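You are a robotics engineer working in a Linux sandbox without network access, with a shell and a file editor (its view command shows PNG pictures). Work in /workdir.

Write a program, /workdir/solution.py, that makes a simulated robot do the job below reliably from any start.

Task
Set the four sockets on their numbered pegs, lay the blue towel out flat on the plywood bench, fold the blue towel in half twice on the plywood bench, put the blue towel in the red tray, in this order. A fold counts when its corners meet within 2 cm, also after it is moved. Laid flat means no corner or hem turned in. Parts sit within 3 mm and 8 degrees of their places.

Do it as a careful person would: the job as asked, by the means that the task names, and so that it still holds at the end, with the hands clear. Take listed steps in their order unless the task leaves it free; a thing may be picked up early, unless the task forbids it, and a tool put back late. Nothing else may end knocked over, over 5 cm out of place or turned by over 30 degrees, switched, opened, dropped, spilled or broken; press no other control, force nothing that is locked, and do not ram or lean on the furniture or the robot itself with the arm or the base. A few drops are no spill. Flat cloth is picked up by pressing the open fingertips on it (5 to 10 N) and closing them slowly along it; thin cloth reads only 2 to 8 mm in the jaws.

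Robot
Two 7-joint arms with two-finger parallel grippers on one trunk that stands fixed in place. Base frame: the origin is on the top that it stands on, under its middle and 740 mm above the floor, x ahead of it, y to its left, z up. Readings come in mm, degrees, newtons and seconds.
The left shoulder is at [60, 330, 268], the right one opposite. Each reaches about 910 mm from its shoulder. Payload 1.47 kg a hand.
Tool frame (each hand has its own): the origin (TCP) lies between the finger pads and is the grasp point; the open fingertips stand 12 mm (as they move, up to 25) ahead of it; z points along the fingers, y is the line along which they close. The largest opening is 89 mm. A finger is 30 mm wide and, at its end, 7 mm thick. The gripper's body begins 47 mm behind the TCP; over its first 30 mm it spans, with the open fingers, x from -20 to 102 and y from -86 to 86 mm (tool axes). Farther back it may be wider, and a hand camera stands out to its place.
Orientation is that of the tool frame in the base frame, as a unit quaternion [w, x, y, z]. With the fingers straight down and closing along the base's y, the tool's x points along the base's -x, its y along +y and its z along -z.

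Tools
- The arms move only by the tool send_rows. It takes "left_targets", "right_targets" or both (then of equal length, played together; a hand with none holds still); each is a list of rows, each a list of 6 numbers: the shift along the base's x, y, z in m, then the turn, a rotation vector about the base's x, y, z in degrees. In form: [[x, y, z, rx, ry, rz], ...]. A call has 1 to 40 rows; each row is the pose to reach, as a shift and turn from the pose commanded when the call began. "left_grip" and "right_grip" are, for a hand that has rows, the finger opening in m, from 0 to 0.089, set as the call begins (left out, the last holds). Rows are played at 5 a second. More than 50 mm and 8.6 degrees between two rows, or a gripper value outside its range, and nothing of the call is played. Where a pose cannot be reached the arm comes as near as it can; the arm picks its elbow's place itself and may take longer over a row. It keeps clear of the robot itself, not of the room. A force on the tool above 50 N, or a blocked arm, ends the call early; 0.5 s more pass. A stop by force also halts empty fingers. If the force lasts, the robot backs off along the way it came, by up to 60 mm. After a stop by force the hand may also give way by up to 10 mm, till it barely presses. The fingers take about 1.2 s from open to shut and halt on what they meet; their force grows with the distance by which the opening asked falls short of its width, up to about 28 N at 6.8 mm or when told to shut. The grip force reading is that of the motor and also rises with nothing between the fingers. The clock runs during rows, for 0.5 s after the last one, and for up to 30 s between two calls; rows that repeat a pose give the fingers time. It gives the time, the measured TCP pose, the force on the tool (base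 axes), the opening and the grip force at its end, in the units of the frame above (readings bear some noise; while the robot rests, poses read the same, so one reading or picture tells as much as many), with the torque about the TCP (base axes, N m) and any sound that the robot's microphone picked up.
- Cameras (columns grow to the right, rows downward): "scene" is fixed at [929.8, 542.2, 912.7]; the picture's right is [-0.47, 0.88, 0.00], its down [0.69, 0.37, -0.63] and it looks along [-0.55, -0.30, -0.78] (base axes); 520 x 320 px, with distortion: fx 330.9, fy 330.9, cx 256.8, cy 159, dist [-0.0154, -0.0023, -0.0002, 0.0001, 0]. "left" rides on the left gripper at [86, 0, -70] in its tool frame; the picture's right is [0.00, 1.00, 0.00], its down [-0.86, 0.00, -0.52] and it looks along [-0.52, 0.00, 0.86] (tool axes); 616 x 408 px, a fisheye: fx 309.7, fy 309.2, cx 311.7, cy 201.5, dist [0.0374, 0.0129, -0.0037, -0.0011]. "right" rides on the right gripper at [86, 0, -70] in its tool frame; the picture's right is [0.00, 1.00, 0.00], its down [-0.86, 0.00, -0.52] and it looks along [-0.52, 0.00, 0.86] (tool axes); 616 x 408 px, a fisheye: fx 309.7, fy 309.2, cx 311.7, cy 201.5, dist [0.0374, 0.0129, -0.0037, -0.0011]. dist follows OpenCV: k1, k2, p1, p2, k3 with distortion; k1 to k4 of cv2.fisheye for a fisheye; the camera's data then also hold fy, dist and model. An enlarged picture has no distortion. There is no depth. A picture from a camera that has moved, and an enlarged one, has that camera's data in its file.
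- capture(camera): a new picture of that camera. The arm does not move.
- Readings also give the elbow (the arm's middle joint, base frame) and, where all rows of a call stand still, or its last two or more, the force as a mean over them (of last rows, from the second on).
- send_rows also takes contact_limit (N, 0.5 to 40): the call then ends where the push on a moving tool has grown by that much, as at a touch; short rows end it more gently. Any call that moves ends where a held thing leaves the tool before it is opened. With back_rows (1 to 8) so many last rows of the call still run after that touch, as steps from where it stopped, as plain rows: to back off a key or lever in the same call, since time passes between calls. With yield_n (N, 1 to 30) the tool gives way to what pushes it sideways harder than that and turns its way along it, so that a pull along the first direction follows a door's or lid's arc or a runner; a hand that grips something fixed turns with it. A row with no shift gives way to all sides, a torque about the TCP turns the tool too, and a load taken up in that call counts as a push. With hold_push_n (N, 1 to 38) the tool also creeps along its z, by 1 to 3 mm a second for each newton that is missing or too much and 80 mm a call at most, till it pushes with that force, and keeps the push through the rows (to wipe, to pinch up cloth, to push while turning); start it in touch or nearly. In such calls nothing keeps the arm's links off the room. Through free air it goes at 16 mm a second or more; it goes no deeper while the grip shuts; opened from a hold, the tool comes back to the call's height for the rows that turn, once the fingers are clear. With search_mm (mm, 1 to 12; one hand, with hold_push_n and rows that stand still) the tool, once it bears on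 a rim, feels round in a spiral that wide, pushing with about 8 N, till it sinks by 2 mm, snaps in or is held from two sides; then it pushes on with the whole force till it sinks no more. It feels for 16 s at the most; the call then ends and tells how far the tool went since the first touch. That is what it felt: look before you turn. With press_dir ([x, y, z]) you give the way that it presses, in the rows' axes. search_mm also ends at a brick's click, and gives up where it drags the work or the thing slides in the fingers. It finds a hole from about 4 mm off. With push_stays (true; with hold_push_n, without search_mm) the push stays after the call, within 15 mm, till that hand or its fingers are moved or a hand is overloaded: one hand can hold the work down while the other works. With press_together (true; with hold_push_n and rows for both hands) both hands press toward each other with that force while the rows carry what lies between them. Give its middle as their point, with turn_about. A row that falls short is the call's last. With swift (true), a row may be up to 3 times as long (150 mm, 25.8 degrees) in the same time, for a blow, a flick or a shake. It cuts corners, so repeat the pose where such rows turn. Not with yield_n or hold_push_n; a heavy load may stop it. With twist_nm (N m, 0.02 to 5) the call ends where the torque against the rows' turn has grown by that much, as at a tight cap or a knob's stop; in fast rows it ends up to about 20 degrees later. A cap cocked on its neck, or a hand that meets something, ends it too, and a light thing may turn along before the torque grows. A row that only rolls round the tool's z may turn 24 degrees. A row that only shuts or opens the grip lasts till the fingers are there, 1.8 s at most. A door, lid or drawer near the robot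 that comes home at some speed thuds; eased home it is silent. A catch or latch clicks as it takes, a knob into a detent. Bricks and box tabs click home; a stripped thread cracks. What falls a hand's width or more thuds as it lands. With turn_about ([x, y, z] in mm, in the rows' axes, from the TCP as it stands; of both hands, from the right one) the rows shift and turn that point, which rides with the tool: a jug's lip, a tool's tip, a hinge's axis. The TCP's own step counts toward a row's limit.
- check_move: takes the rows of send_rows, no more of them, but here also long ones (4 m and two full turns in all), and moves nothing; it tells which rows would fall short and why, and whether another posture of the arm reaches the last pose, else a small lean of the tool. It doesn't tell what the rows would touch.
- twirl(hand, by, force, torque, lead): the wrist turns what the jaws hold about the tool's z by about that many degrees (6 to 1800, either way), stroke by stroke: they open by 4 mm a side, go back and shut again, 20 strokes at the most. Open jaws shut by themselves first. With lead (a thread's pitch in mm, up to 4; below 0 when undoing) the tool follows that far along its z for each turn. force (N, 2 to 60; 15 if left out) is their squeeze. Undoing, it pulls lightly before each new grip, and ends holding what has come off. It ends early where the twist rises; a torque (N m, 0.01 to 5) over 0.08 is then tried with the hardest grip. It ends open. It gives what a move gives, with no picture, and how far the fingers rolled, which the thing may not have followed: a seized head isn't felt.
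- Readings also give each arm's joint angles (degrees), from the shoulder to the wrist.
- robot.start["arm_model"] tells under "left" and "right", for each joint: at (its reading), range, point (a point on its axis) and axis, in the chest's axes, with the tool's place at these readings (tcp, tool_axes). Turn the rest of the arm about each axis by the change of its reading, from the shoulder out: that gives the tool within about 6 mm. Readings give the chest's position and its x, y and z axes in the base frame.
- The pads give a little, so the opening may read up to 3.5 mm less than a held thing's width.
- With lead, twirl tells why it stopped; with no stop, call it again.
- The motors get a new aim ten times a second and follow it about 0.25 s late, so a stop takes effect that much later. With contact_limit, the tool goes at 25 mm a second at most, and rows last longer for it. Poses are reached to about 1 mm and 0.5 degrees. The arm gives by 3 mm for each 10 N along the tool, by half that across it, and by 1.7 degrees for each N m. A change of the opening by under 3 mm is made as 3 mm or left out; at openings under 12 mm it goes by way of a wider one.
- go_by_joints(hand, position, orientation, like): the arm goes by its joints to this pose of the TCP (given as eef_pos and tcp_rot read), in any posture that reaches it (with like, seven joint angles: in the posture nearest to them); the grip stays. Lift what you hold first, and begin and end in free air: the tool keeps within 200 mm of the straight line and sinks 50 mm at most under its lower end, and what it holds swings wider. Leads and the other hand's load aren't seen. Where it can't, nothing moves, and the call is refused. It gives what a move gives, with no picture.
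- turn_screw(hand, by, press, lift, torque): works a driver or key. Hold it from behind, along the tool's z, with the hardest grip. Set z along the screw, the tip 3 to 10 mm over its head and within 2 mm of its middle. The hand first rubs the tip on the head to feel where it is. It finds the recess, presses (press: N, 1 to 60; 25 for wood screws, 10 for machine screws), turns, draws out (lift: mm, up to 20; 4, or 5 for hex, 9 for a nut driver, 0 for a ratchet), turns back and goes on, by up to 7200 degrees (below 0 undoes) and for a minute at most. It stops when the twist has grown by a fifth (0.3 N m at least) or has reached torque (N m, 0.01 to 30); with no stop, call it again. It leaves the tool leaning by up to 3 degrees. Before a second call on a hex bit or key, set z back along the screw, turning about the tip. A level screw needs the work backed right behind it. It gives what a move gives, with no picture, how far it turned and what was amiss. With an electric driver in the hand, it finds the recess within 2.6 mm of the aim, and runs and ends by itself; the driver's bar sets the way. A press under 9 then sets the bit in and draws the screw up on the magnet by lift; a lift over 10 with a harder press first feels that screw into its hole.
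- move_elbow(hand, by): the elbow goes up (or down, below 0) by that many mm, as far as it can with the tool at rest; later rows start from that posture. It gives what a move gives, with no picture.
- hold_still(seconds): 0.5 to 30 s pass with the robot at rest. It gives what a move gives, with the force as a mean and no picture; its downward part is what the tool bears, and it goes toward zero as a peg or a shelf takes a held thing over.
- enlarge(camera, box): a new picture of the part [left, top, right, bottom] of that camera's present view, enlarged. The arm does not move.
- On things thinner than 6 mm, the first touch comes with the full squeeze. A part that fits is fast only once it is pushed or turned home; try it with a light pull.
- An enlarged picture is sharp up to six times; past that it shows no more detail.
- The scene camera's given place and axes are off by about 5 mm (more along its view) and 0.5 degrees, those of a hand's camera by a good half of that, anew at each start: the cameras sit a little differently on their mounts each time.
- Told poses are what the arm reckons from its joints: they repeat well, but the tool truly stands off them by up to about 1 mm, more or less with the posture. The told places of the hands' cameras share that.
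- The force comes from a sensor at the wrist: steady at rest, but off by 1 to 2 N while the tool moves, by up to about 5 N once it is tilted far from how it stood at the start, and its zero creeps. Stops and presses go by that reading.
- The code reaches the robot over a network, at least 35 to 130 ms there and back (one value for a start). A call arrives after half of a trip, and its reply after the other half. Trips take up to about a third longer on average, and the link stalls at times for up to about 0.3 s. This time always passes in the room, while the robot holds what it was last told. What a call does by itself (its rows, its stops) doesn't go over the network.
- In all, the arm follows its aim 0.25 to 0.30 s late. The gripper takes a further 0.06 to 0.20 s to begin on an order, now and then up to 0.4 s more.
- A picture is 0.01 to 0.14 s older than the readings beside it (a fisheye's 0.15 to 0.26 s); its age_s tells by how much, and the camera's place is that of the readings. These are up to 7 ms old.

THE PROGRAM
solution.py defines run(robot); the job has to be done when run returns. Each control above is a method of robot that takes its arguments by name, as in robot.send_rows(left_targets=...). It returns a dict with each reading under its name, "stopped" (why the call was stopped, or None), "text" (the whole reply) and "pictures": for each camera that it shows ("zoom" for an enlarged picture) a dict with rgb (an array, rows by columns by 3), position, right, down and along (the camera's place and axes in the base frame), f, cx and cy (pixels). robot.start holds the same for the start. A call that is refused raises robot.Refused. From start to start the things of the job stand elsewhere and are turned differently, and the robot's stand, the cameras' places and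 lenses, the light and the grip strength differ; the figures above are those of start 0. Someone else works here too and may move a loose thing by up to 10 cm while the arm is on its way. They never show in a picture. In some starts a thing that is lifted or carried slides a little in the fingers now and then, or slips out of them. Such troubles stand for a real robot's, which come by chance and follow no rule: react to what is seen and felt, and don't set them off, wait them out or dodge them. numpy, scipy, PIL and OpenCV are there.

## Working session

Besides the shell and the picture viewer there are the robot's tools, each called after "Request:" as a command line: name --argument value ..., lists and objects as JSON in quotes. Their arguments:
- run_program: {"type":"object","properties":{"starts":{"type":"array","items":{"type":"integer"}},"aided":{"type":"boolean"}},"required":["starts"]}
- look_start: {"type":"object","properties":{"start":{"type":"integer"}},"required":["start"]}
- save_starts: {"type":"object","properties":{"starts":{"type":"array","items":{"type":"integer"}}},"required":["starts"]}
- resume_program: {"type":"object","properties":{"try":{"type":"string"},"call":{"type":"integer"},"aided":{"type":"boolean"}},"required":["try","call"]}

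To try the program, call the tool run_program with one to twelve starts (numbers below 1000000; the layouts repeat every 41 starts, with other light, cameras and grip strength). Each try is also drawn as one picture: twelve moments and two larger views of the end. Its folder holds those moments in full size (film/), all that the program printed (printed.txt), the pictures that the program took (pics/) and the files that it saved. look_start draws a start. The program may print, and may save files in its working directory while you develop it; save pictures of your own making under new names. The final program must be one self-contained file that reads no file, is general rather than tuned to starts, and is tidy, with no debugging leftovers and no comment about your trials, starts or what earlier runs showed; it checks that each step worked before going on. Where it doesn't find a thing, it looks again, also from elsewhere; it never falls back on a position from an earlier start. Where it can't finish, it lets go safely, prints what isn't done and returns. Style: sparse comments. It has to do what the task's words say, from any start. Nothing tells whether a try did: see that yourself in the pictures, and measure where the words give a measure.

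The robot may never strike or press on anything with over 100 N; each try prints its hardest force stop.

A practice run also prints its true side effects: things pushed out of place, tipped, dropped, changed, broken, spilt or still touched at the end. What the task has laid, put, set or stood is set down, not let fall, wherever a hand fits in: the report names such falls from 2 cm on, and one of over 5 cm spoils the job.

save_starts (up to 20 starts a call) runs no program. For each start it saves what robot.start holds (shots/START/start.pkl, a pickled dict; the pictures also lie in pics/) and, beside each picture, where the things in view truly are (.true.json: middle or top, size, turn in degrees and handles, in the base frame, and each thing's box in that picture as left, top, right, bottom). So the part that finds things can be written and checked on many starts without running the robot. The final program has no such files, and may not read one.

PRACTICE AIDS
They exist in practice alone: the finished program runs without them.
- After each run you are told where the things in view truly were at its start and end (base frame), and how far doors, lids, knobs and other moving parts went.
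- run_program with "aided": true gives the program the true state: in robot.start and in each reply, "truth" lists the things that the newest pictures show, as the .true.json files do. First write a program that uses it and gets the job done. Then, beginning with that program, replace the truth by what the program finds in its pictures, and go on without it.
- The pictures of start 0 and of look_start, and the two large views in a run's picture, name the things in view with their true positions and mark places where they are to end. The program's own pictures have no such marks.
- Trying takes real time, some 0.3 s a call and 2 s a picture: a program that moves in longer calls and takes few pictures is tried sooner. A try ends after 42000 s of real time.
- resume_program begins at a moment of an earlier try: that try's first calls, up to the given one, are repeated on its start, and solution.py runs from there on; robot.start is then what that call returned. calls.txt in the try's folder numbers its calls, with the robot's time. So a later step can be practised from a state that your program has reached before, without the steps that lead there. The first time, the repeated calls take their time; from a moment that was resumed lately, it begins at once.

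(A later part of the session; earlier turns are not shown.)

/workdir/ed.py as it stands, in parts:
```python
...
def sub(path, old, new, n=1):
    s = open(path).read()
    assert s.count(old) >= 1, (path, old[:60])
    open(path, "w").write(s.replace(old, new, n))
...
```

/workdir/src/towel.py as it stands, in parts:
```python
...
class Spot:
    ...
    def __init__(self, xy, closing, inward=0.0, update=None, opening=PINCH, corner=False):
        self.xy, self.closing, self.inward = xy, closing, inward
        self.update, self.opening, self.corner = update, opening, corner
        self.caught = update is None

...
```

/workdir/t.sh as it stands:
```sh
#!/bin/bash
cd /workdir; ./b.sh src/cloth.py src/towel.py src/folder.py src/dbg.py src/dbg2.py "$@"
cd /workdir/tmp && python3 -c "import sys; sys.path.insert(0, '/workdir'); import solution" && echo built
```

```bash
cd /workdir && cat src/dbg.py src/dbg2.py exp/e30.py exp/e51.py exp/e63.py exp/full.py b.sh sum.py cn.py tmp/off.py ed.py
```

```text
import pickle, time
np.set_printoptions(suppress=True, precision=1, linewidth=250)
_n = [0]
_log = open("log.txt", "a")
def log(*a):
    print(*a, file=_log, flush=True)
def keep(name, obj):
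    _n[0] += 1
    if isinstance(obj, Picture):
        obj = obj.data
    pickle.dump(obj, open(f"{_n[0]:03d}_{name}.pkl", "wb"))
def truth(A, word):
    return [t for t in A.now.get("truth", []) if word in t["name"]]
def brief(A, hand, tag=""):
    log(tag, hand[0], "t", A.now["t"], A.pos(hand), A.aim[hand][3:].round(), "F", A.force(hand), "w", A.width(hand), A.now[hand+"_grip_force"], "q", A.joints(hand).round().astype(int), "ez", A.now[hand+"_elbow"][2])
def towel_truth(A, tag=""):
    for t in truth(A, "towel"):
        log(tag, "towel", np.array(t["own_corners"]).astype(int).tolist(), t["lies_open"], t["top_z"])
def snap(A, centre=(380, 120, 50), half=330, name="s"):
    if not hasattr(A, "scene0"):
        A.scene0 = Picture(A.robot.start["pictures"]["scene"]) if "scene" in A.robot.start.get("pictures", {}) else Picture(A.robot.capture(camera="scene")["pictures"]["scene"])
    p = A.scene0
    uv = p.project(np.array(centre, float)); r = half * p.f[0] / dist(centre, p.pos)
    z = A.note(A.robot.enlarge(camera="scene", box=[int(k) for k in (max(0, uv[0]-r), max(0, uv[1]-r), min(p.w, uv[0]+r), min(p.h, uv[1]+r))]))
    towel_truth(A, name)
    return z
def corners(A):
    return np.array(truth(A, "towel")[0]["own_corners"])
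def bench_xy(A, u, v):
    b = [t for t in A.robot.start["truth"] if "bench" in t["name"]][0]
    e = toward(b["yaw"])
    return np.array(b["top"][:2]) + u*e + v*across(e)
_take = Eyes.take
def _keep_take(self, hand, box=None):
    P = _take(self, hand, box); A = self.arms
    if hand == "scene":
        keep("scene", dict(P.data, truth=A.now.get("truth"), hand=hand, t=A.now["t"], error=self.error.get(hand), wood=self.wood.get(hand))); return P
    keep(hand + ("_zoom" if box else ""), dict(P.data, truth=A.now.get("truth"), tcp=A.pos(hand), aim=A.aim[hand].copy(), hand=hand, width=A.width(hand), t=A.now["t"], error=self.error.get(hand), wood=self.wood.get(hand)))
    return P
Eyes.take = _keep_take
def _fmt(v):
    if isinstance(v, Socket): return f"S{v.k}({v.foot.round(1)} tilt {v.tilt:.1f} yaw {v.yaw():.1f})"
    if isinstance(v, Rail): return f"Rail({v.middle.round(1)} {v.yaw:.1f} {v.lift:.1f})"
    if isinstance(v, (Picture,)): return "P"
    if isinstance(v, np.ndarray): return str(v.round(1)) if v.size < 13 else "arr"
    if isinstance(v, (list, tuple)): return "(" + ", ".join(_fmt(x) for x in v[:8]) + ")"
    if isinstance(v, dict): return "{" + ", ".join(f"{k}: {_fmt(x)}" for k, x in v.items()) + "}"
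    if isinstance(v, float): return f"{v:.2f}"
    return str(v)[:110] if isinstance(v, (str, int, bool, np.generic, type(None))) else type(v).__name__
_A = []
def trace(cls, *names, args=True):
    for name in names:
        def wrap_(f, name=name):
            def g(*a, **k):
                t0 = time.process_time()
                r = f(*a, **k)
                log(f"[{_A[0].now['t'] if _A else 0} #{_n[0]} cpu{time.process_time()-t0:.1f}] {name}", _fmt(a[1:]) if args else "", "->", _fmt(r))
                return r
            return g
        f = cls.__dict__[name]
        setattr(cls, name, staticmethod(wrap_(f.__func__)) if isinstance(f, staticmethod) else wrap_(f))
_init = Arms.__init__
def _init2(self, robot):
    _A.append(self); _init(self, robot)
    self.robot = _Spy(robot)
_why = [""]
class _Spy:
    def __init__(self, robot): self._r = robot
    def __getattr__(self, k): return getattr(self._r, k)
    def check_move(self, **k):
        r = self._r.check_move(**k); t = r["text"]; _why[0] = t[t.find("(") + 1:][:70].replace("\n", " "); return r
Arms.__init__ = _init2
_send = Arms.send
def _send2(self, tracks, grips=None, **o):
    r = _send(self, tracks, grips, **o)
    if r or o or grips:
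        for h in tracks: brief(self, h, f"   {'HALT ' + r[:150] if r else ''} {grips or ''} {o or ''}")
    for h in tracks:
        if self.now[h + "_elbow"][2] < 330: log("LOW ELBOW", h, self.now[h + "_elbow"], self.joints(h))
    return r
Arms.send = _send2
_possible = Arms.possible
def _possible2(self, ways):
    r = _possible(self, ways)
    if not r: log("   impossible", {h: _fmt(w[-1]) for h, w in ways.items()}, _why[0])
    return r
Arms.possible = _possible2
trace(SocketSetter, "choose", "held", "look_from", "locate")
trace(Socket, "find"); trace(Rail, "refined", args=False)
def gaps(A, tag=""):
    if not truth(A, "towel"): return
    C = corners(A); log(tag, "T", C.astype(int).tolist(), truth(A, "towel")[0]["lies_open"], truth(A, "towel")[0]["top_z"], "01,23,03,12,02,13:", [round(dist(C[i], C[j])) for i, j in ((0, 1), (2, 3), (0, 3), (1, 2), (0, 2), (1, 3))])
_f0 = _fmt
def _fmt(v):
    if isinstance(v, Tip): return f"Tip({v.xy.round()} a{v.angle:.0f} f{v.flaw:.0f})"
    if isinstance(v, Sheet): return f"Sheet(area {v.area / 1314:.1f} box {dist(*v.box[:2]):.0f}x{dist(*v.box[1:3]):.0f} hid {len(v.hidden)} {' '.join(_fmt(t)[3:] for t in v.tips)})"
    if isinstance(v, Hem): return f"Hem({v.tip.xy.round()} {heading(v.along):.0f} free {v.free:.0f})"
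    if isinstance(v, Overhang): return f"Over({v.keeper} skew {v.skew} edge {v.edge.round()} near {v.near.round()} far {v.far.round()})"
    if isinstance(v, Landing): return f"Land({v.end.round()} {v.angle} n {v.n.round(1)})"
    if isinstance(v, Tray): return f"Tray({v.middle.round()} {v.yaw} {v.sure})"
    return _f0(v)
_look = TowelFolder.look
def _look2(self):
    s = _look(self); log(f"[{self.arms.now['t']} #{_n[0]}] LOOK", _fmt(s), "misfit", [round(s.misfit(*d)) for d in ((450, 292), (292, 225), (225, 146))], "faults", s.faults().round(1)); gaps(self.arms); return s
TowelFolder.look = _look2
_tray = Tray.__init__
def _tray2(self, *a):
    _tray(self, *a); log("TRAY", _fmt(self), [(t["top"], t["yaw"]) for t in truth(_A[0], "tray") if "top" in t])
Tray.__init__ = _tray2
SNAP = [True]
def _snapper(cls, name, z=80):
    f = cls.__dict__[name]
    def g(self, *a, **k):
        r = f(self, *a, **k)
        if SNAP[0]: snap(self.arms, (*self.centre, z), 380)
        return r
    setattr(cls, name, g)
trace(ClothHands, "lay", "take", "hoist", args=False); trace(Arms, "unwind")
_ov = TowelFolder.overhead
def _ov2(self, xy, z):
    r = _ov(self, xy, z)
    if z == 260: log(f"[{self.arms.now['t']} #{_n[0]} cpu0] peek"); gaps(self.arms, "   PEEK")
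    return r
TowelFolder.overhead = _ov2
import os
def start_towel(robot, plan=True):
    W = Worker(robot); B = W.bench; F = TowelFolder(W)
    for h in HANDS: W.arms.withdraw(h, 120)
    W.arms.note(robot.capture(camera="scene"))
    b = [t for t in W.arms.now["truth"] if "bench" in t["name"]][0]; e = toward(b["yaw"])
    cam = robot.capture(camera="scene")["pictures"]["scene"]["position"]
    name = "/workdir/tmp/state_%d_%d_%d.pkl" % tuple(cam)
    B.rail = Rail(np.array(b["top"][:2]) - 402 * e - 140 * across(e), b["yaw"] + 90)
    B.sockets = {k: Socket(k, at(B.rail.peg(k), 12)) for k in range(4)}
    if os.path.exists(name):
        bench, eyes, lens, tray = pickle.load(open(name, "rb"))
        B.__dict__.update(bench); W.eyes.error, W.eyes.wood = eyes; W.eyes.lens = {h: Picture(d) for h, d in lens.items()}
        F.tray = Tray.__new__(Tray); F.tray.__dict__.update(tray); F.hands.map_room(F.tray)
        C = corners(W.arms)[:, :2]; F.near, F.axis = C.mean(0), toward(90)
        if plan: F.plan_folds()
        return F
    F.begin()
    pickle.dump(({k: v for k, v in B.__dict__.items() if isinstance(v, np.ndarray)}, (W.eyes.error, W.eyes.wood), {h: p.data for h, p in W.eyes.lens.items()}, F.tray.__dict__), open(name, "wb"))
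    return F
def raw(A, hand, half=45, point=None):
    rot = A.rot(hand); q = rot.inv().apply((tips_of(A.aim[hand]) if point is None else point) - A.pos(hand)) - CAMERA_AT
    c = CAMERA_AXES @ q; r = math.hypot(*c[:2]); uv = c[:2] / r * math.atan2(r, c[2]) * 312 + [310, 202]; k = min(200, max(52, half * 310 / np.linalg.norm(q)))
    uv = np.clip(uv, k, [616 - k, 408 - k])
    if A.moving: A.wait(0.5)
    A.note(A.robot.enlarge(camera=hand, box=[int(v) for v in (uv[0] - k, uv[1] - k, uv[0] + k, uv[1] + k)]))
def quick(robot):
    W = Worker(robot); H = ClothHands(W); return W.arms, H
def _step(cls, *names):
    for name in names:
        def w(f, name=name):
            def g(self, *a, **k):
                log(f"[{self.arms.now['t']} #{_n[0]}] STEP {name}")
                try:
                    return f(self, *a, **k)
                except Trouble as e:
                    log(f"[{self.arms.now['t']} #{_n[0]}] TROUBLE in {name}: {e}"); raise
            return g
        setattr(cls, name, w(cls.__dict__[name]))
_step(TowelFolder, "gather", "take_peak", "spread", "fold", "stow"); _step(ClothHands, "catch", "unpinch", "flatten")
def _watch(cls, *names):
    for name in names:
        def w(f, name=name):
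            def g(self, *a, **k):
                try:
                    return f(self, *a, **k)
                except Trouble as e:
                    log(f"[{self.arms.now['t']} #{_n[0]}] TROUBLE in {name}: {e}"); raise
            return g
        setattr(cls, name, w(cls.__dict__[name]))
_watch(TowelFolder, "look"); _watch(ClothHands, "take"); _watch(SocketSetter, "step")
_look3 = TowelFolder.look
def _look4(self):
    if self.arms.now["t"] > TMAX: raise SystemError("late")
    return _look3(self)
TowelFolder.look = _look4
TMAX = 9999
_ho = ClothHands.hoist
def _ho2(self, *a, **k):
    r = _ho(self, *a, **k); A = self.arms; snap(A, (*self.line()[0], a[0] / 2), 280); gaps(A, "   HANG"); return r
ClothHands.hoist = _ho2
_f1 = _fmt
def _fmt(v):
    if isinstance(v, Tail): return f"Tail({v.tip.round()} d{v.doubt:.1f} {v.guess} c{v.cost:.0f})"
    return _f1(v)
trace(ClothHands, "find_tail", "tauten", args=False)
_ft = ClothHands.find_tail
def _ft2(self, *a):
    r = _ft(self, *a)
    if truth(self.arms, "towel"): C = corners(self.arms); log("    TAIL", C[np.argsort(C[:, 2])[:2]].astype(int).tolist(), "hold z", max(self.arms.aim[h][2] for h in HANDS).round())
    return r
ClothHands.find_tail = _ft2
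def _after(cls, name, z=30, half=260):
    f = cls.__dict__[name]
    def g(self, *a, **k):
        try:
            return f(self, *a, **k)
        finally:
            A = self.arms; snap(A, (*corners(A).mean(0)[:2], z) if truth(A, "towel") else (380, 0, z), half); gaps(A, "   " + name)
    setattr(cls, name, g)
_after(ClothHands, "turn_over"); _after(TowelFolder, "find_pairs")
_fp = TowelFolder.find_pairs
def _fp2(self, place):
    log("   pairs planned", place.near, place.far); _fp(self, place); log("   pairs found", place.near, place.far)
TowelFolder.find_pairs = _fp2
trace(TowelFolder, "find_edge")
_g0 = gaps
_P = []
def gaps(A, tag=""):
    _g0(A, tag)
    if truth(A, "towel"):
        C = corners(A)[:, :2]; c = np.array(truth(A, "towel")[0]["centre"][:2])
        if dist(C[0], C[2]) < 70 and _P:
            s = _P[0].sense; n = toward(heading(c - C.mean(0)) + s * 33); out = -s * across(n)
            log("   REL (out,n) nearUp nearLow farLow farUp", ((C[_P[1]] - C.mean(0)) @ np.array([out, n]).T).round().astype(int).tolist(), "MAX", round(spatial.distance.pdist(corners(A)).max()))
_fp3 = TowelFolder.find_pairs
def _fp4(self, place):
    _fp3(self, place); C = corners(self.arms); far = sorted(np.argsort(C[:, :2] @ place.out)[:2], key=lambda i: C[i, 2]); order = [3 - far[1], 3 - far[0], far[0], far[1]]
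    _P[:] = [place, order]; B = np.array([place.out, place.n]).T
    log("   REL once near", ((C[order[:2], :2] - place.near) @ B).round().tolist(), "far", ((C[order[2:], :2] - place.far) @ B).round().tolist())
TowelFolder.find_pairs = _fp4
TMAX = 720
def run(robot):
    W = Worker(robot)
    try:
        SocketSetter(W).set_all()
        log(f"[{W.arms.now['t']} #{_n[0]}] STEP sockets done")
        TowelFolder(W).do_all()
        log("STEP DONE")
    except (Trouble, SystemError) as e:
        log("TROUBLE end", e); print("TROUBLE", e)
    log("END", W.arms.now["t"])
#!/bin/bash
cd /workdir; ./mk.sh src/base.py src/arms.py src/edges.py src/eyes.py src/things.py src/bench.py src/sockets.py "$@"
import sys,re,glob
# sum.py run-prefix : one line per run of the steps and looks
for d in sorted(sum((glob.glob(f'runs/{a}*') for a in sys.argv[1:]),[])):
    out=[]; L=open(d+'/log.txt').read().split('\n')
    for i,l in enumerate(L):
        m=re.search(r'#(\d+)\] LOOK Sheet\(area ([\d.]+).*misfit \[(\d+), (\d+), (\d+)\]',l)
        if m:
            g=re.search(r'\]\] ([\d.]+) ([\d.]+) 01.*\[(.*)\]',L[i+1]); mis=min(map(int,m.groups()[2:]))
            gs=[int(x) for x in g.group(3).split(',')] if g else []
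            out.append(f"#{m.group(1)}:{float(m.group(2)):.0f}%"+(f"/f{max(map(float,l.split('faults')[1].strip(' []').split()))}" if float(m.group(2))>85 and 'faults' in l else f"/m{mis}" if mis<30 else "")+(f"/g{[x for x in gs if x<70]}".replace(' ','') if mis<22 and any(x<70 for x in gs) else ""))
        elif 'STEP' in l:
            s=l.split('STEP ')[1]
            if not out or out[-1]!=s: out.append(s if 'sockets' not in s else 'S@'+l[1:].split('.')[0])
        elif 'TROUBLE' in l:
            s='!'+l.split('TROUBLE')[1].split(':',1)[-1].strip().replace('the towel','T')[:48]+'!'
            if not out or out[-1]!=s: out.append(s)
        elif l.startswith('END'): out.append(l)
    print(d[5:], ' '.join(out).replace('catch take_peak','M').replace('gather ','G'))
import sys,re
# cn.py run pattern : call numbers at log lines matching pattern
for a in sys.argv[2:]:
    d='runs/'+a.replace('_','_start'); C=[l.split() for l in open(d+'/calls.txt')]
    out=[]
    for l in open(d+'/log.txt'):
        if re.search(sys.argv[1],l) and l.startswith('['):
            t=float(l[1:].split()[0]); out.append((l.split('] ')[1].strip()[:16], max(int(c[0]) for c in C if float(c[1])<=t+0.01), t))
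    print(a,out[:6])
import sys,glob,pickle,time,json,os; sys.path.insert(0,'/workdir'); os.chdir('/workdir/tmp')
from solution import *
def things(k):
    out={}
    for f in sorted(glob.glob(f'/workdir/shots/{k}/pics/*.true.json')):
        for t in json.load(open(f))['things']:
            if 'top' in t or t['name'] not in out: out[t['name']]=t
    return out
def layout(k):
    T=things(k); b=T['plywood bench']; c=np.array(b['top'][:2]); e=toward(b['yaw'])
    A=Arms.__new__(Arms); A.shoulder={'left':np.array([60,330,268.]),'right':np.array([60,-330,268.])}; A.now={'t':0}
    W=Worker.__new__(Worker); W.arms=A; W.eyes=None; W.bench=B=Bench()
    L,S=np.array(b['size'])/2+5
    B.corners=np.array([c+i*L*e+j*S*across(e) for i,j in ((-1,-1),(1,-1),(1,1),(-1,1))])
    xy=B.grid.points()[...,:2]-c; B.top=(abs(xy@e)<L)&(abs(xy@across(e))<S); B.wall=xy@across(e)>S-15
    B.cloth=np.zeros_like(B.top)
    B.rail=Rail(c-402*e-140*across(e),b['yaw']+90); B.sockets={k: Socket(k, at(B.rail.peg(k), 12)) for k in range(4)}
    F=TowelFolder(W); F.tray=Tray.__new__(Tray); t=T['red tray']; F.tray.middle=np.array(t['top'][:2]); F.tray.yaw=t['yaw']+90; F.hands.map_room(F.tray)
    F.stand={45:'A',90:'B',-90:'D'}[round(b['yaw'])]; F.find_edge=lambda p:np.zeros(2)
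    return F
if __name__=='__main__':
  ims=[]
  for k in range(41):
    F=layout(k); t=time.time(); F.plan_folds(); P=F.fold_places; B=F.bench; H=F.hands
    print(k,F.stand,B.corners.mean(0).round(),F.tray.middle.round(),round(F.tray.yaw),len(P),round(time.time()-t,1),[(round(c,1),p.keeper[0],p.skew,p.near.round().tolist()) for c,p in P[:1]],sorted({(p.keeper[0],p.skew) for c,p in P}))
    im=np.zeros(B.grid.shape+(3,),np.uint8); im[B.top]=(120,160,200); im[H.clear<0]=(0,0,160); im[B.wall]=(160,80,0)
    for c,p in P[:1]:
        q=np.array([p.near,p.far,p.far+225*p.n,p.near+225*p.n]); cv2.polylines(im,[(B.grid.cells(q)).astype(np.int32)],True,(255,255,255),1)
    im=np.ascontiguousarray(im[::-1][60:300,60:235]); cv2.putText(im,str(k),(0,15),0,0.5,(255,255,255)); ims.append(im)
  while len(ims)%9: ims.append(0*ims[0])
  cv2.imwrite('m.png',np.vstack([np.hstack(ims[i:i+9]) for i in range(0,len(ims),9)]))
T, F, C = "src/towel.py", "src/folder.py", "src/cloth.py"
def sub(path, old, new, n=1):
    s = open(path).read()
    assert s.count(old) >= 1, (path, old[:60])
    open(path, "w").write(s.replace(old, new, n))
def cut(path, start, end, new=""):
    s = open(path).read(); i = s.index(start); j = s.index(end, i + 1) if end else len(s)
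    open(path, "w").write(s[:i] + new + s[j:])
```

```bash
cd /workdir && python3 sum.py 107; ls runs | awk -F_ '{print $1}' | sort | uniq -c | tail -30; nproc; free -g
```

```text
107_start0 S@129 #27:28% GM M unpinch #41:86%/f4.0 spread unpinch #44:98%/f1.0 fold !T is out of reach! #45:98%/f0.8 fold !T is out of reach! #46:98%/f0.8 fold !T is out of reach! #47:98%/f0.8 fold !T is out of reach! #48:98%/f0.8 fold !T is out of reach! #49:98%/f0.8 fold !T is out of reach! #50:98%/f0.9 fold !T is out of reach! #51:98%/f0.9 fold !T is out of reach! #52:98%/f0.9 fold !T is out of reach! !end T is not laid out and folded! END 527.9
107_start1 S@119 #27:24% GM unpinch #40:97%/f1.5 flatten #42:97%/f0.6 fold !there is no room for T! GM unpinch #56:68% spread #59:83% spread #62:79% spread !end late! END 750.2
107_start12 S@228 #31:26% GM M M M unpinch #58:93%/f3.8 spread unpinch #61:97%/f2.0 flatten #63:97%/f1.6 flatten !a move was cut short: left hand out of reach, ap! !end late! END 728.4
107_start13 S@113 #27:25% GM M unpinch #41:97%/f1.3 flatten !T is out of reach! #42:97%/f1.1 flatten !T is out of reach! #43:97%/f1.3 flatten !T is out of reach! #44:97%/f1.1 spread unpinch #47:98%/f0.9 fold #51:28% Gcatch !no corner was caught! Gcatch !no corner was caught! GM unpinch !end late! END 1405.8
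107_start17 S@178 #30:24% GM M M unpinch #54:97%/f1.4 flatten !T is out of reach! #55:97%/f1.4 flatten !T is out of reach! #56:97%/f1.3 flatten !T is out of reach! #57:97%/f1.7 spread !T slipped! GM M unpinch !end late! END 758.9
107_start2 S@132 #29:26% GM unpinch #39:97%/f1.0 flatten #41:98%/f0.5 fold !there is no room for T! Gcatch !no two corners were found! Gcatch !no corner was caught! !end late! END 825.1
107_start21 S@205 #34:25% GM M unpinch #54:95%/f1.7 flatten !a move was cut short: right hand out of reach, a! #56:96%/f0.9 fold #60:25%/m6/g[17,62,23,17] stow #63:24% GM M unpinch !end late! END 955.6
107_start26 S@109 #27:24% GM !T slipped! GM unpinch #49:63% spread unpinch #52:91%/f4.1 spread unpinch #55:99%/f0.6 fold !a move was cut short: stopped in row 6 (left han! #58:99%/f0.6 fold !T is out of reach! #59:99%/f0.7 fold !T is out of reach! #60:99%/f0.7 fold !T is out of reach! #61:99%/f0.6 fold !T is out of reach! #62:99%/f0.7 fold !T is out of reach! #63:99%/f0.6 fold !T is out of reach! #64:99%/f0.6 fold !T is out of reach! #65:99%/f0.8 fold !T is out of reach! !end T is not laid out and folded! END 670.8
107_start3 S@132 #29:25% GM unpinch #39:97%/f0.7 fold !T is out of reach! #40:97%/f0.8 fold !T is out of reach! #41:97%/f0.7 fold !T is out of reach! #42:97%/f0.8 fold !T is out of reach! #43:97%/f0.7 fold !T is out of reach! #44:97%/f0.8 fold !T is out of reach! #45:97%/f1.0 fold !T is out of reach! #46:97%/f0.9 fold !T is out of reach! #47:97%/f0.8 fold !T is out of reach! !end T is not laid out and folded! END 425.9
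107_start38 S@160 #30:26% GM M !there is no room for T! GM M !there is no room for T! GM M M M M !there is no room for T! !end late! END 937.3
107_start6 S@117 #27:24% GM M M unpinch #60:91%/f2.4 flatten #62:94%/f1.6 flatten !T is out of reach! #63:94%/f1.6 flatten !T is out of reach! #64:94%/f1.7 spread unpinch #67:95%/f3.6 spread unpinch !end late! END 732.2
107_start7 S@277 #35:26% GM unpinch #51:97%/f2.3 flatten #53:98%/f1.2 flatten #55:98%/f1.2 flatten #57:98%/f1.4 spread !T slipped! GM M unpinch !end late! END 801.1
      1 078
      1 079
      1 080
     12 081
      3 082
      8 083
      3 084
      6 085
     12 086
     12 087
      3 088
      3 089
     12 090
      1 091
      1 092
      1 093
      1 094
      1 095
      1 096
      1 097
      1 098
      1 099
      1 100
      1 101
      1 102
      1 103
      1 104
      1 105
      1 106
     12 107
2
               total        used        free      shared  buff/cache   available
Mem:               3           0           3           0           0           3
Swap:              0           0           0
```

```bash
cd /workdir && sed -n 1,110p src/sockets.py; cat lg.sh v.sh looks.py
```

```text
TRAVEL = 170.0
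GRIP_Z = 36.0
PITCHES = (0, -12, -24, -34, 14)
# Where a hand stands (x, y, z, yaw) to see the bench; the right hand's is the mirror image.
VIEWS = ((330, 520, 400, -90), (480, 220, 360, 0), (330, 260, 400, 90))
MORE_VIEWS = ((420, 200, 260, -70), (300, 150, 230, 0), (520, 330, 300, 50), (240, 570, 260, 90))


def skimming(pitch):
    """The height at which pitched fingers just clear the bench."""
    return 3 + 24 * math.cos(math.radians(pitch)) + 15 * abs(math.sin(math.radians(pitch)))


class Worker:
    def __init__(self, robot):
        self.arms = Arms(robot)
        self.eyes = Eyes(self.arms)
        self.bench = Bench()

    def side(self, hand):
        return 1 if hand == "left" else -1

    def park(self, hand):
        """Out of the way, in a plain posture."""
        arms, side = self.arms, self.side(hand)
        rest = pose((200, 620 * side), 300, 60 * side)
        if dist(arms.aim[hand], rest) > 5 and not arms.astray(hand):
            arms.withdraw(hand, 110)
            arms.attempt({hand: arms.way(hand, rest, TRAVEL)})
        if dist(arms.aim[hand], rest) > 5 or arms.astray(hand):
            arms.unwind(hand, rest, [-64, -32, 0, 134, 0, 78, 0])
        if dist(arms.aim[hand], rest) > 5:
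            arms.unwind(hand, pose(arms.shoulder[hand][:2] + [330, 0], 320, 0), [0, -10, 0, 120, 0, 60, 0])
            arms.attempt({hand: arms.way(hand, rest, TRAVEL)})

    def survey(self, views):
        arms, shots = self.arms, {h: [] for h in HANDS}
        for x, y, z, yaw in views:
            ways = {}
            for hand in HANDS:
                xy = (x, y * self.side(hand))
                goal = pose(xy, z, yaw * self.side(hand), 12 * arms.outward(hand, xy))
                ways[hand] = [arms.here(hand, z=max(arms.aim[hand][2], 230)), goal]
            arms.attempt(ways, grips={h: OPEN for h in HANDS})
            for hand in HANDS:
                shots[hand].append(self.eyes.take(hand))
        for hand in HANDS:
            if hand not in self.eyes.error:
                self.eyes.learn(hand, shots[hand])
        return [self.eyes.develop(hand, shot) for hand in HANDS for shot in shots[hand]]


class SocketSetter:
    def __init__(self, worker):
        self.worker, self.arms, self.eyes, self.bench = worker, worker.arms, worker.eyes, worker.bench
        self.seated = set()
        self.busy = None
        self.spoilt, self.blind, self.missing = [], [], []

    def set_all(self):
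        bench = self.bench
        pictures = self.worker.survey(VIEWS)
        bench.rail = Rail.spot(pictures)
        if bench.rail is None:
            pictures += self.worker.survey(MORE_VIEWS)
            bench.rail = Rail.spot(pictures)
        if bench.rail is None:
            raise Trouble("the pegs were not found")
        bench.draw(pictures)
        self.pictures = pictures
        for k in range(4):
            for xy in bench.candidates(pictures, k)[:1]:
                bench.sockets[k] = Socket(k, at(xy, 0))
        self.measure_rail()
        order = sorted(range(4), key=lambda k: -dist(bench.sockets[k].foot[:2], bench.rail.middle) if k in bench.sockets else 0)
        for k in 12 * order:
            if k not in self.seated and self.missing.count(k) < 2:
                try:
                    self.step(k)
                except Trouble:
                    if self.busy:
                        self.worker.park(self.busy)
                    self.busy = None
        if len(self.seated) < 4:
            raise Trouble("not on its peg: socket " + ", ".join(str(SIZES[k]) for k in range(4) if k not in self.seated))

    def step(self, k):
        """Finds the socket and brings it one move nearer to its peg."""
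        socket = self.locate(k)
        if socket is None:
            self.missing.append(k)
            return
        self.bench.sockets[k] = socket
        if self.sits(socket):
            self.seated.add(k)
            return
        by_tilt = (self.onto_peg, self.passing_on), (self.standing_up, self.rolling_out), (self.laying_down, self.passing_on)
        for moves in by_tilt[round(socket.tilt / 90)]:
            plan = self.choose(socket, moves(socket))
            if plan:
                self.transfer(socket, *plan, to_peg=moves == self.onto_peg)
                return
        raise Trouble("no way to take the socket")

    def sits(self, socket):
        return (dist(socket.foot[:2], self.bench.rail.peg(socket.k)) < 3.5 and socket.tilt < 5
                and abs(socket.foot[2] - RAIL_TOP) < 2.5)

    def use(self, hand):
        self.worker.park(other(hand))
#!/bin/bash
# compact log of the newest (or given) run
cd /workdir; d=${1:-$(ls -d runs/* | tail -1)}
grep -v "^s towel" $d/log.txt | sed -E 's/HALT stopped in row [0-9]+ \((left|right) hand\): the force on the tool changed.*\{.contact_limit.: [0-9.]+\}/TOUCH/; s/ q \[.*//; s/, .press_dir.: \[0, 0, -1\]//; s/01,23,03,12,02,13://; s/ +/ /g' | grep -E "${G:-.}" | uniq | cut -c1-${W:-170} | tail -${TAIL:-40}
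#!/bin/bash
cd /workdir; G=${G:-"LOOK|T \[|lay|STEP|TROUB|imposs|: 0"} W=${W:-170} ./lg.sh; d=$(ls -d runs/* | tail -1); rm -f tmp/m.png; python3 tools.py tmp/m.png ${1:-3} ${2:-440} $d/pics/*zoom.png 2>/dev/null
import sys,re,os
from lib import *
# looks.py run... : top-down rectified views at every LOOK
ims=[];lab=[]
for d in sys.argv[2:]:
    d,_,sel=d.partition(':'); d=d if d.startswith('runs') else 'runs/'+d.replace('_','_start')
    for n in (sel.split(',') if sel else re.findall(r'#(\d+)\] LOOK',open(d+'/log.txt').read())):
        P=dev(glob.glob(f'{d}/{int(n):03d}_*.pkl')[0]); t=[t for t in P.data['truth'] or [] if 'towel' in t['name']]
        m=np.argwhere(clothy(P)[:240]&(P.light[:240,:,2]>70))[:,::-1]
        c=np.mean(t[0]['own_corners'],0)[:2] if t else P.on_plane(np.median(m,0),0)[:2]
        H=float(os.environ.get('H',310)); G=Grid(c,H,H/248); im=bgr(P.sample(G.points(2),P.rgb))
        if os.environ.get('K'):
            m=P.sample(G.points(2),clothy(P).astype(np.uint8))>0; g=im.astype(np.float32).sum(2); g/=np.median(g[m]); im//=2; im[m]=np.clip((g[m]-0.7)/0.5*255,0,255)[:,None]
        for k,q in enumerate(t[0]['own_corners'] if t else []):
            u=G.cells(q).round().astype(int); cv2.circle(im,tuple(u.tolist()),3,(0,255,255),1)
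        im=np.ascontiguousarray(im[::-1])
        for k,q in enumerate(t[0]['own_corners'] if t else []):
            u=G.cells(q).round().astype(int); cv2.putText(im,str(k),(int(u[0])+6,int(im.shape[0]-u[1])),0,0.6,(0,255,255),1)
        ims.append(im); lab.append(d.split('_start')[1]+' #'+n)
cols=int(sys.argv[1]); mont(ims,'tmp/m.png',cols,min(400,1600//cols),lab)
```

```bash
cd /workdir && python3 - <<'E'
from ed import *
sub(T,"self.caught = update is None","self.caught = corner and update is None")
E
./t.sh exp/e30.py exp/e51.py exp/e63.py exp/full.py; python3 cn.py "STEP fold" 107_3 107_2 107_0 107_1 107_26 107_13; cat exp/e42.py exp/e64.py; cat lib.py | head -60; ls tmp | head -80
```

```text
built
107_3 [('STEP fold', 225, 341.2), ('STEP fold', 230, 351.2), ('STEP fold', 235, 361.8), ('STEP fold', 240, 372.4), ('STEP fold', 245, 383.2), ('STEP fold', 250, 393.2)]
107_2 [('STEP fold', 257, 366.2)]
107_0 [('STEP fold', 300, 446.1), ('STEP fold', 306, 455.9), ('STEP fold', 311, 465.8), ('STEP fold', 316, 474.7), ('STEP fold', 321, 484.3), ('STEP fold', 325, 494.6)]
107_1 [('STEP fold', 256, 367.6)]
107_26 [('STEP fold', 389, 563.8), ('STEP fold', 407, 598.0), ('STEP fold', 412, 607.8), ('STEP fold', 417, 616.6), ('STEP fold', 422, 627.1), ('STEP fold', 428, 636.6)]
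107_13 [('STEP fold', 295, 452.1)]
def run(robot):
    F = start_towel(robot); A = F.arms
    for k in range(6):
        if F.advance(F.look()): break
_to = ClothHands.turn_over
_in = [None]
def _to2(self, place):
    _in[0] = other(place.keeper)
    try: _to(self, place)
    finally: _in[0] = None
ClothHands.turn_over = _to2
_s3 = Arms.send
def _s4(self, tracks, grips=None, **o):
    r = _s3(self, tracks, grips, **o); h = _in[0]
    if h and h in tracks:
        raw(self, h, 70); gaps(self, "   TO %s w%.0f" % (tips_of(self.aim[h]).round(), self.width(h)))
    return r
Arms.send = _s4
def run(robot):
    F = start_towel(robot); F.advance(F.look())
import sys,pickle,json,glob,os,time
for _f in os.environ.get('MODS','base arms edges eyes things bench sockets cloth towel folder').split():
    if os.path.exists(f'/workdir/src/{_f}.py'): exec(compile(open(f'/workdir/src/{_f}.py').read(),f'/workdir/src/{_f}.py','exec'))
from tools import *
np.set_printoptions(suppress=True,precision=2,linewidth=220)
def load(f):
    d=pickle.load(open(f,'rb')); return Picture(d)
def survey(folder,n=6):
    Ps=[load(f) for f in sorted(glob.glob(folder+'/*.pkl'))[:n]]
    E=Eyes(None)
    for h in HANDS: E.learn(h,[P for P in Ps if P.data['hand']==h])
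    T={}
    for P in Ps:
        for t in P.data['truth'] or []: T[t['name']+('t' if 'top' in t else '')]=t
    return E,[E.develop(P.data['hand'],P) for P in Ps],T
def dev(f):
    P=load(f); E=Eyes(None); h=P.data['hand']; E.error[h]=P.data['error']; E.wood[h]=P.data['wood']; return E.develop(h,P)
NAMES=[n+' millimetre socket' for n in ('thirteen','seventeen','nineteen','twenty-four')]
def true_pegs(T):
    b=T['plywood bencht']; e=toward(b['yaw']); return np.array([np.array(b['top'][:2])-402*e+(-140+(k-1.5)*52)*across(e) for k in range(4)])
a.png
b.png
ct.sh
cz.py
fl.py
ft.py
gf.py
gl.py
hv.py
l.txt
lay.py
log.txt
ly.py
m.png
m0.png
m1.png
m2.png
m3.png
off.py
pe.py
pin.py
pk.py
pk2.py
room.py
sc.py
sh.py
sk.py
state_600_865_784.pkl
state_635_-657_1002.pkl
state_929_542_912.pkl
state_931_-589_1111.pkl
state_940_718_770.pkl
state_972_-472_673.pkl
state_982_377_781.pkl
sw.py
te.py
tl.py
tl2.py
tl3.py
tw.py
v.py
x.py
```

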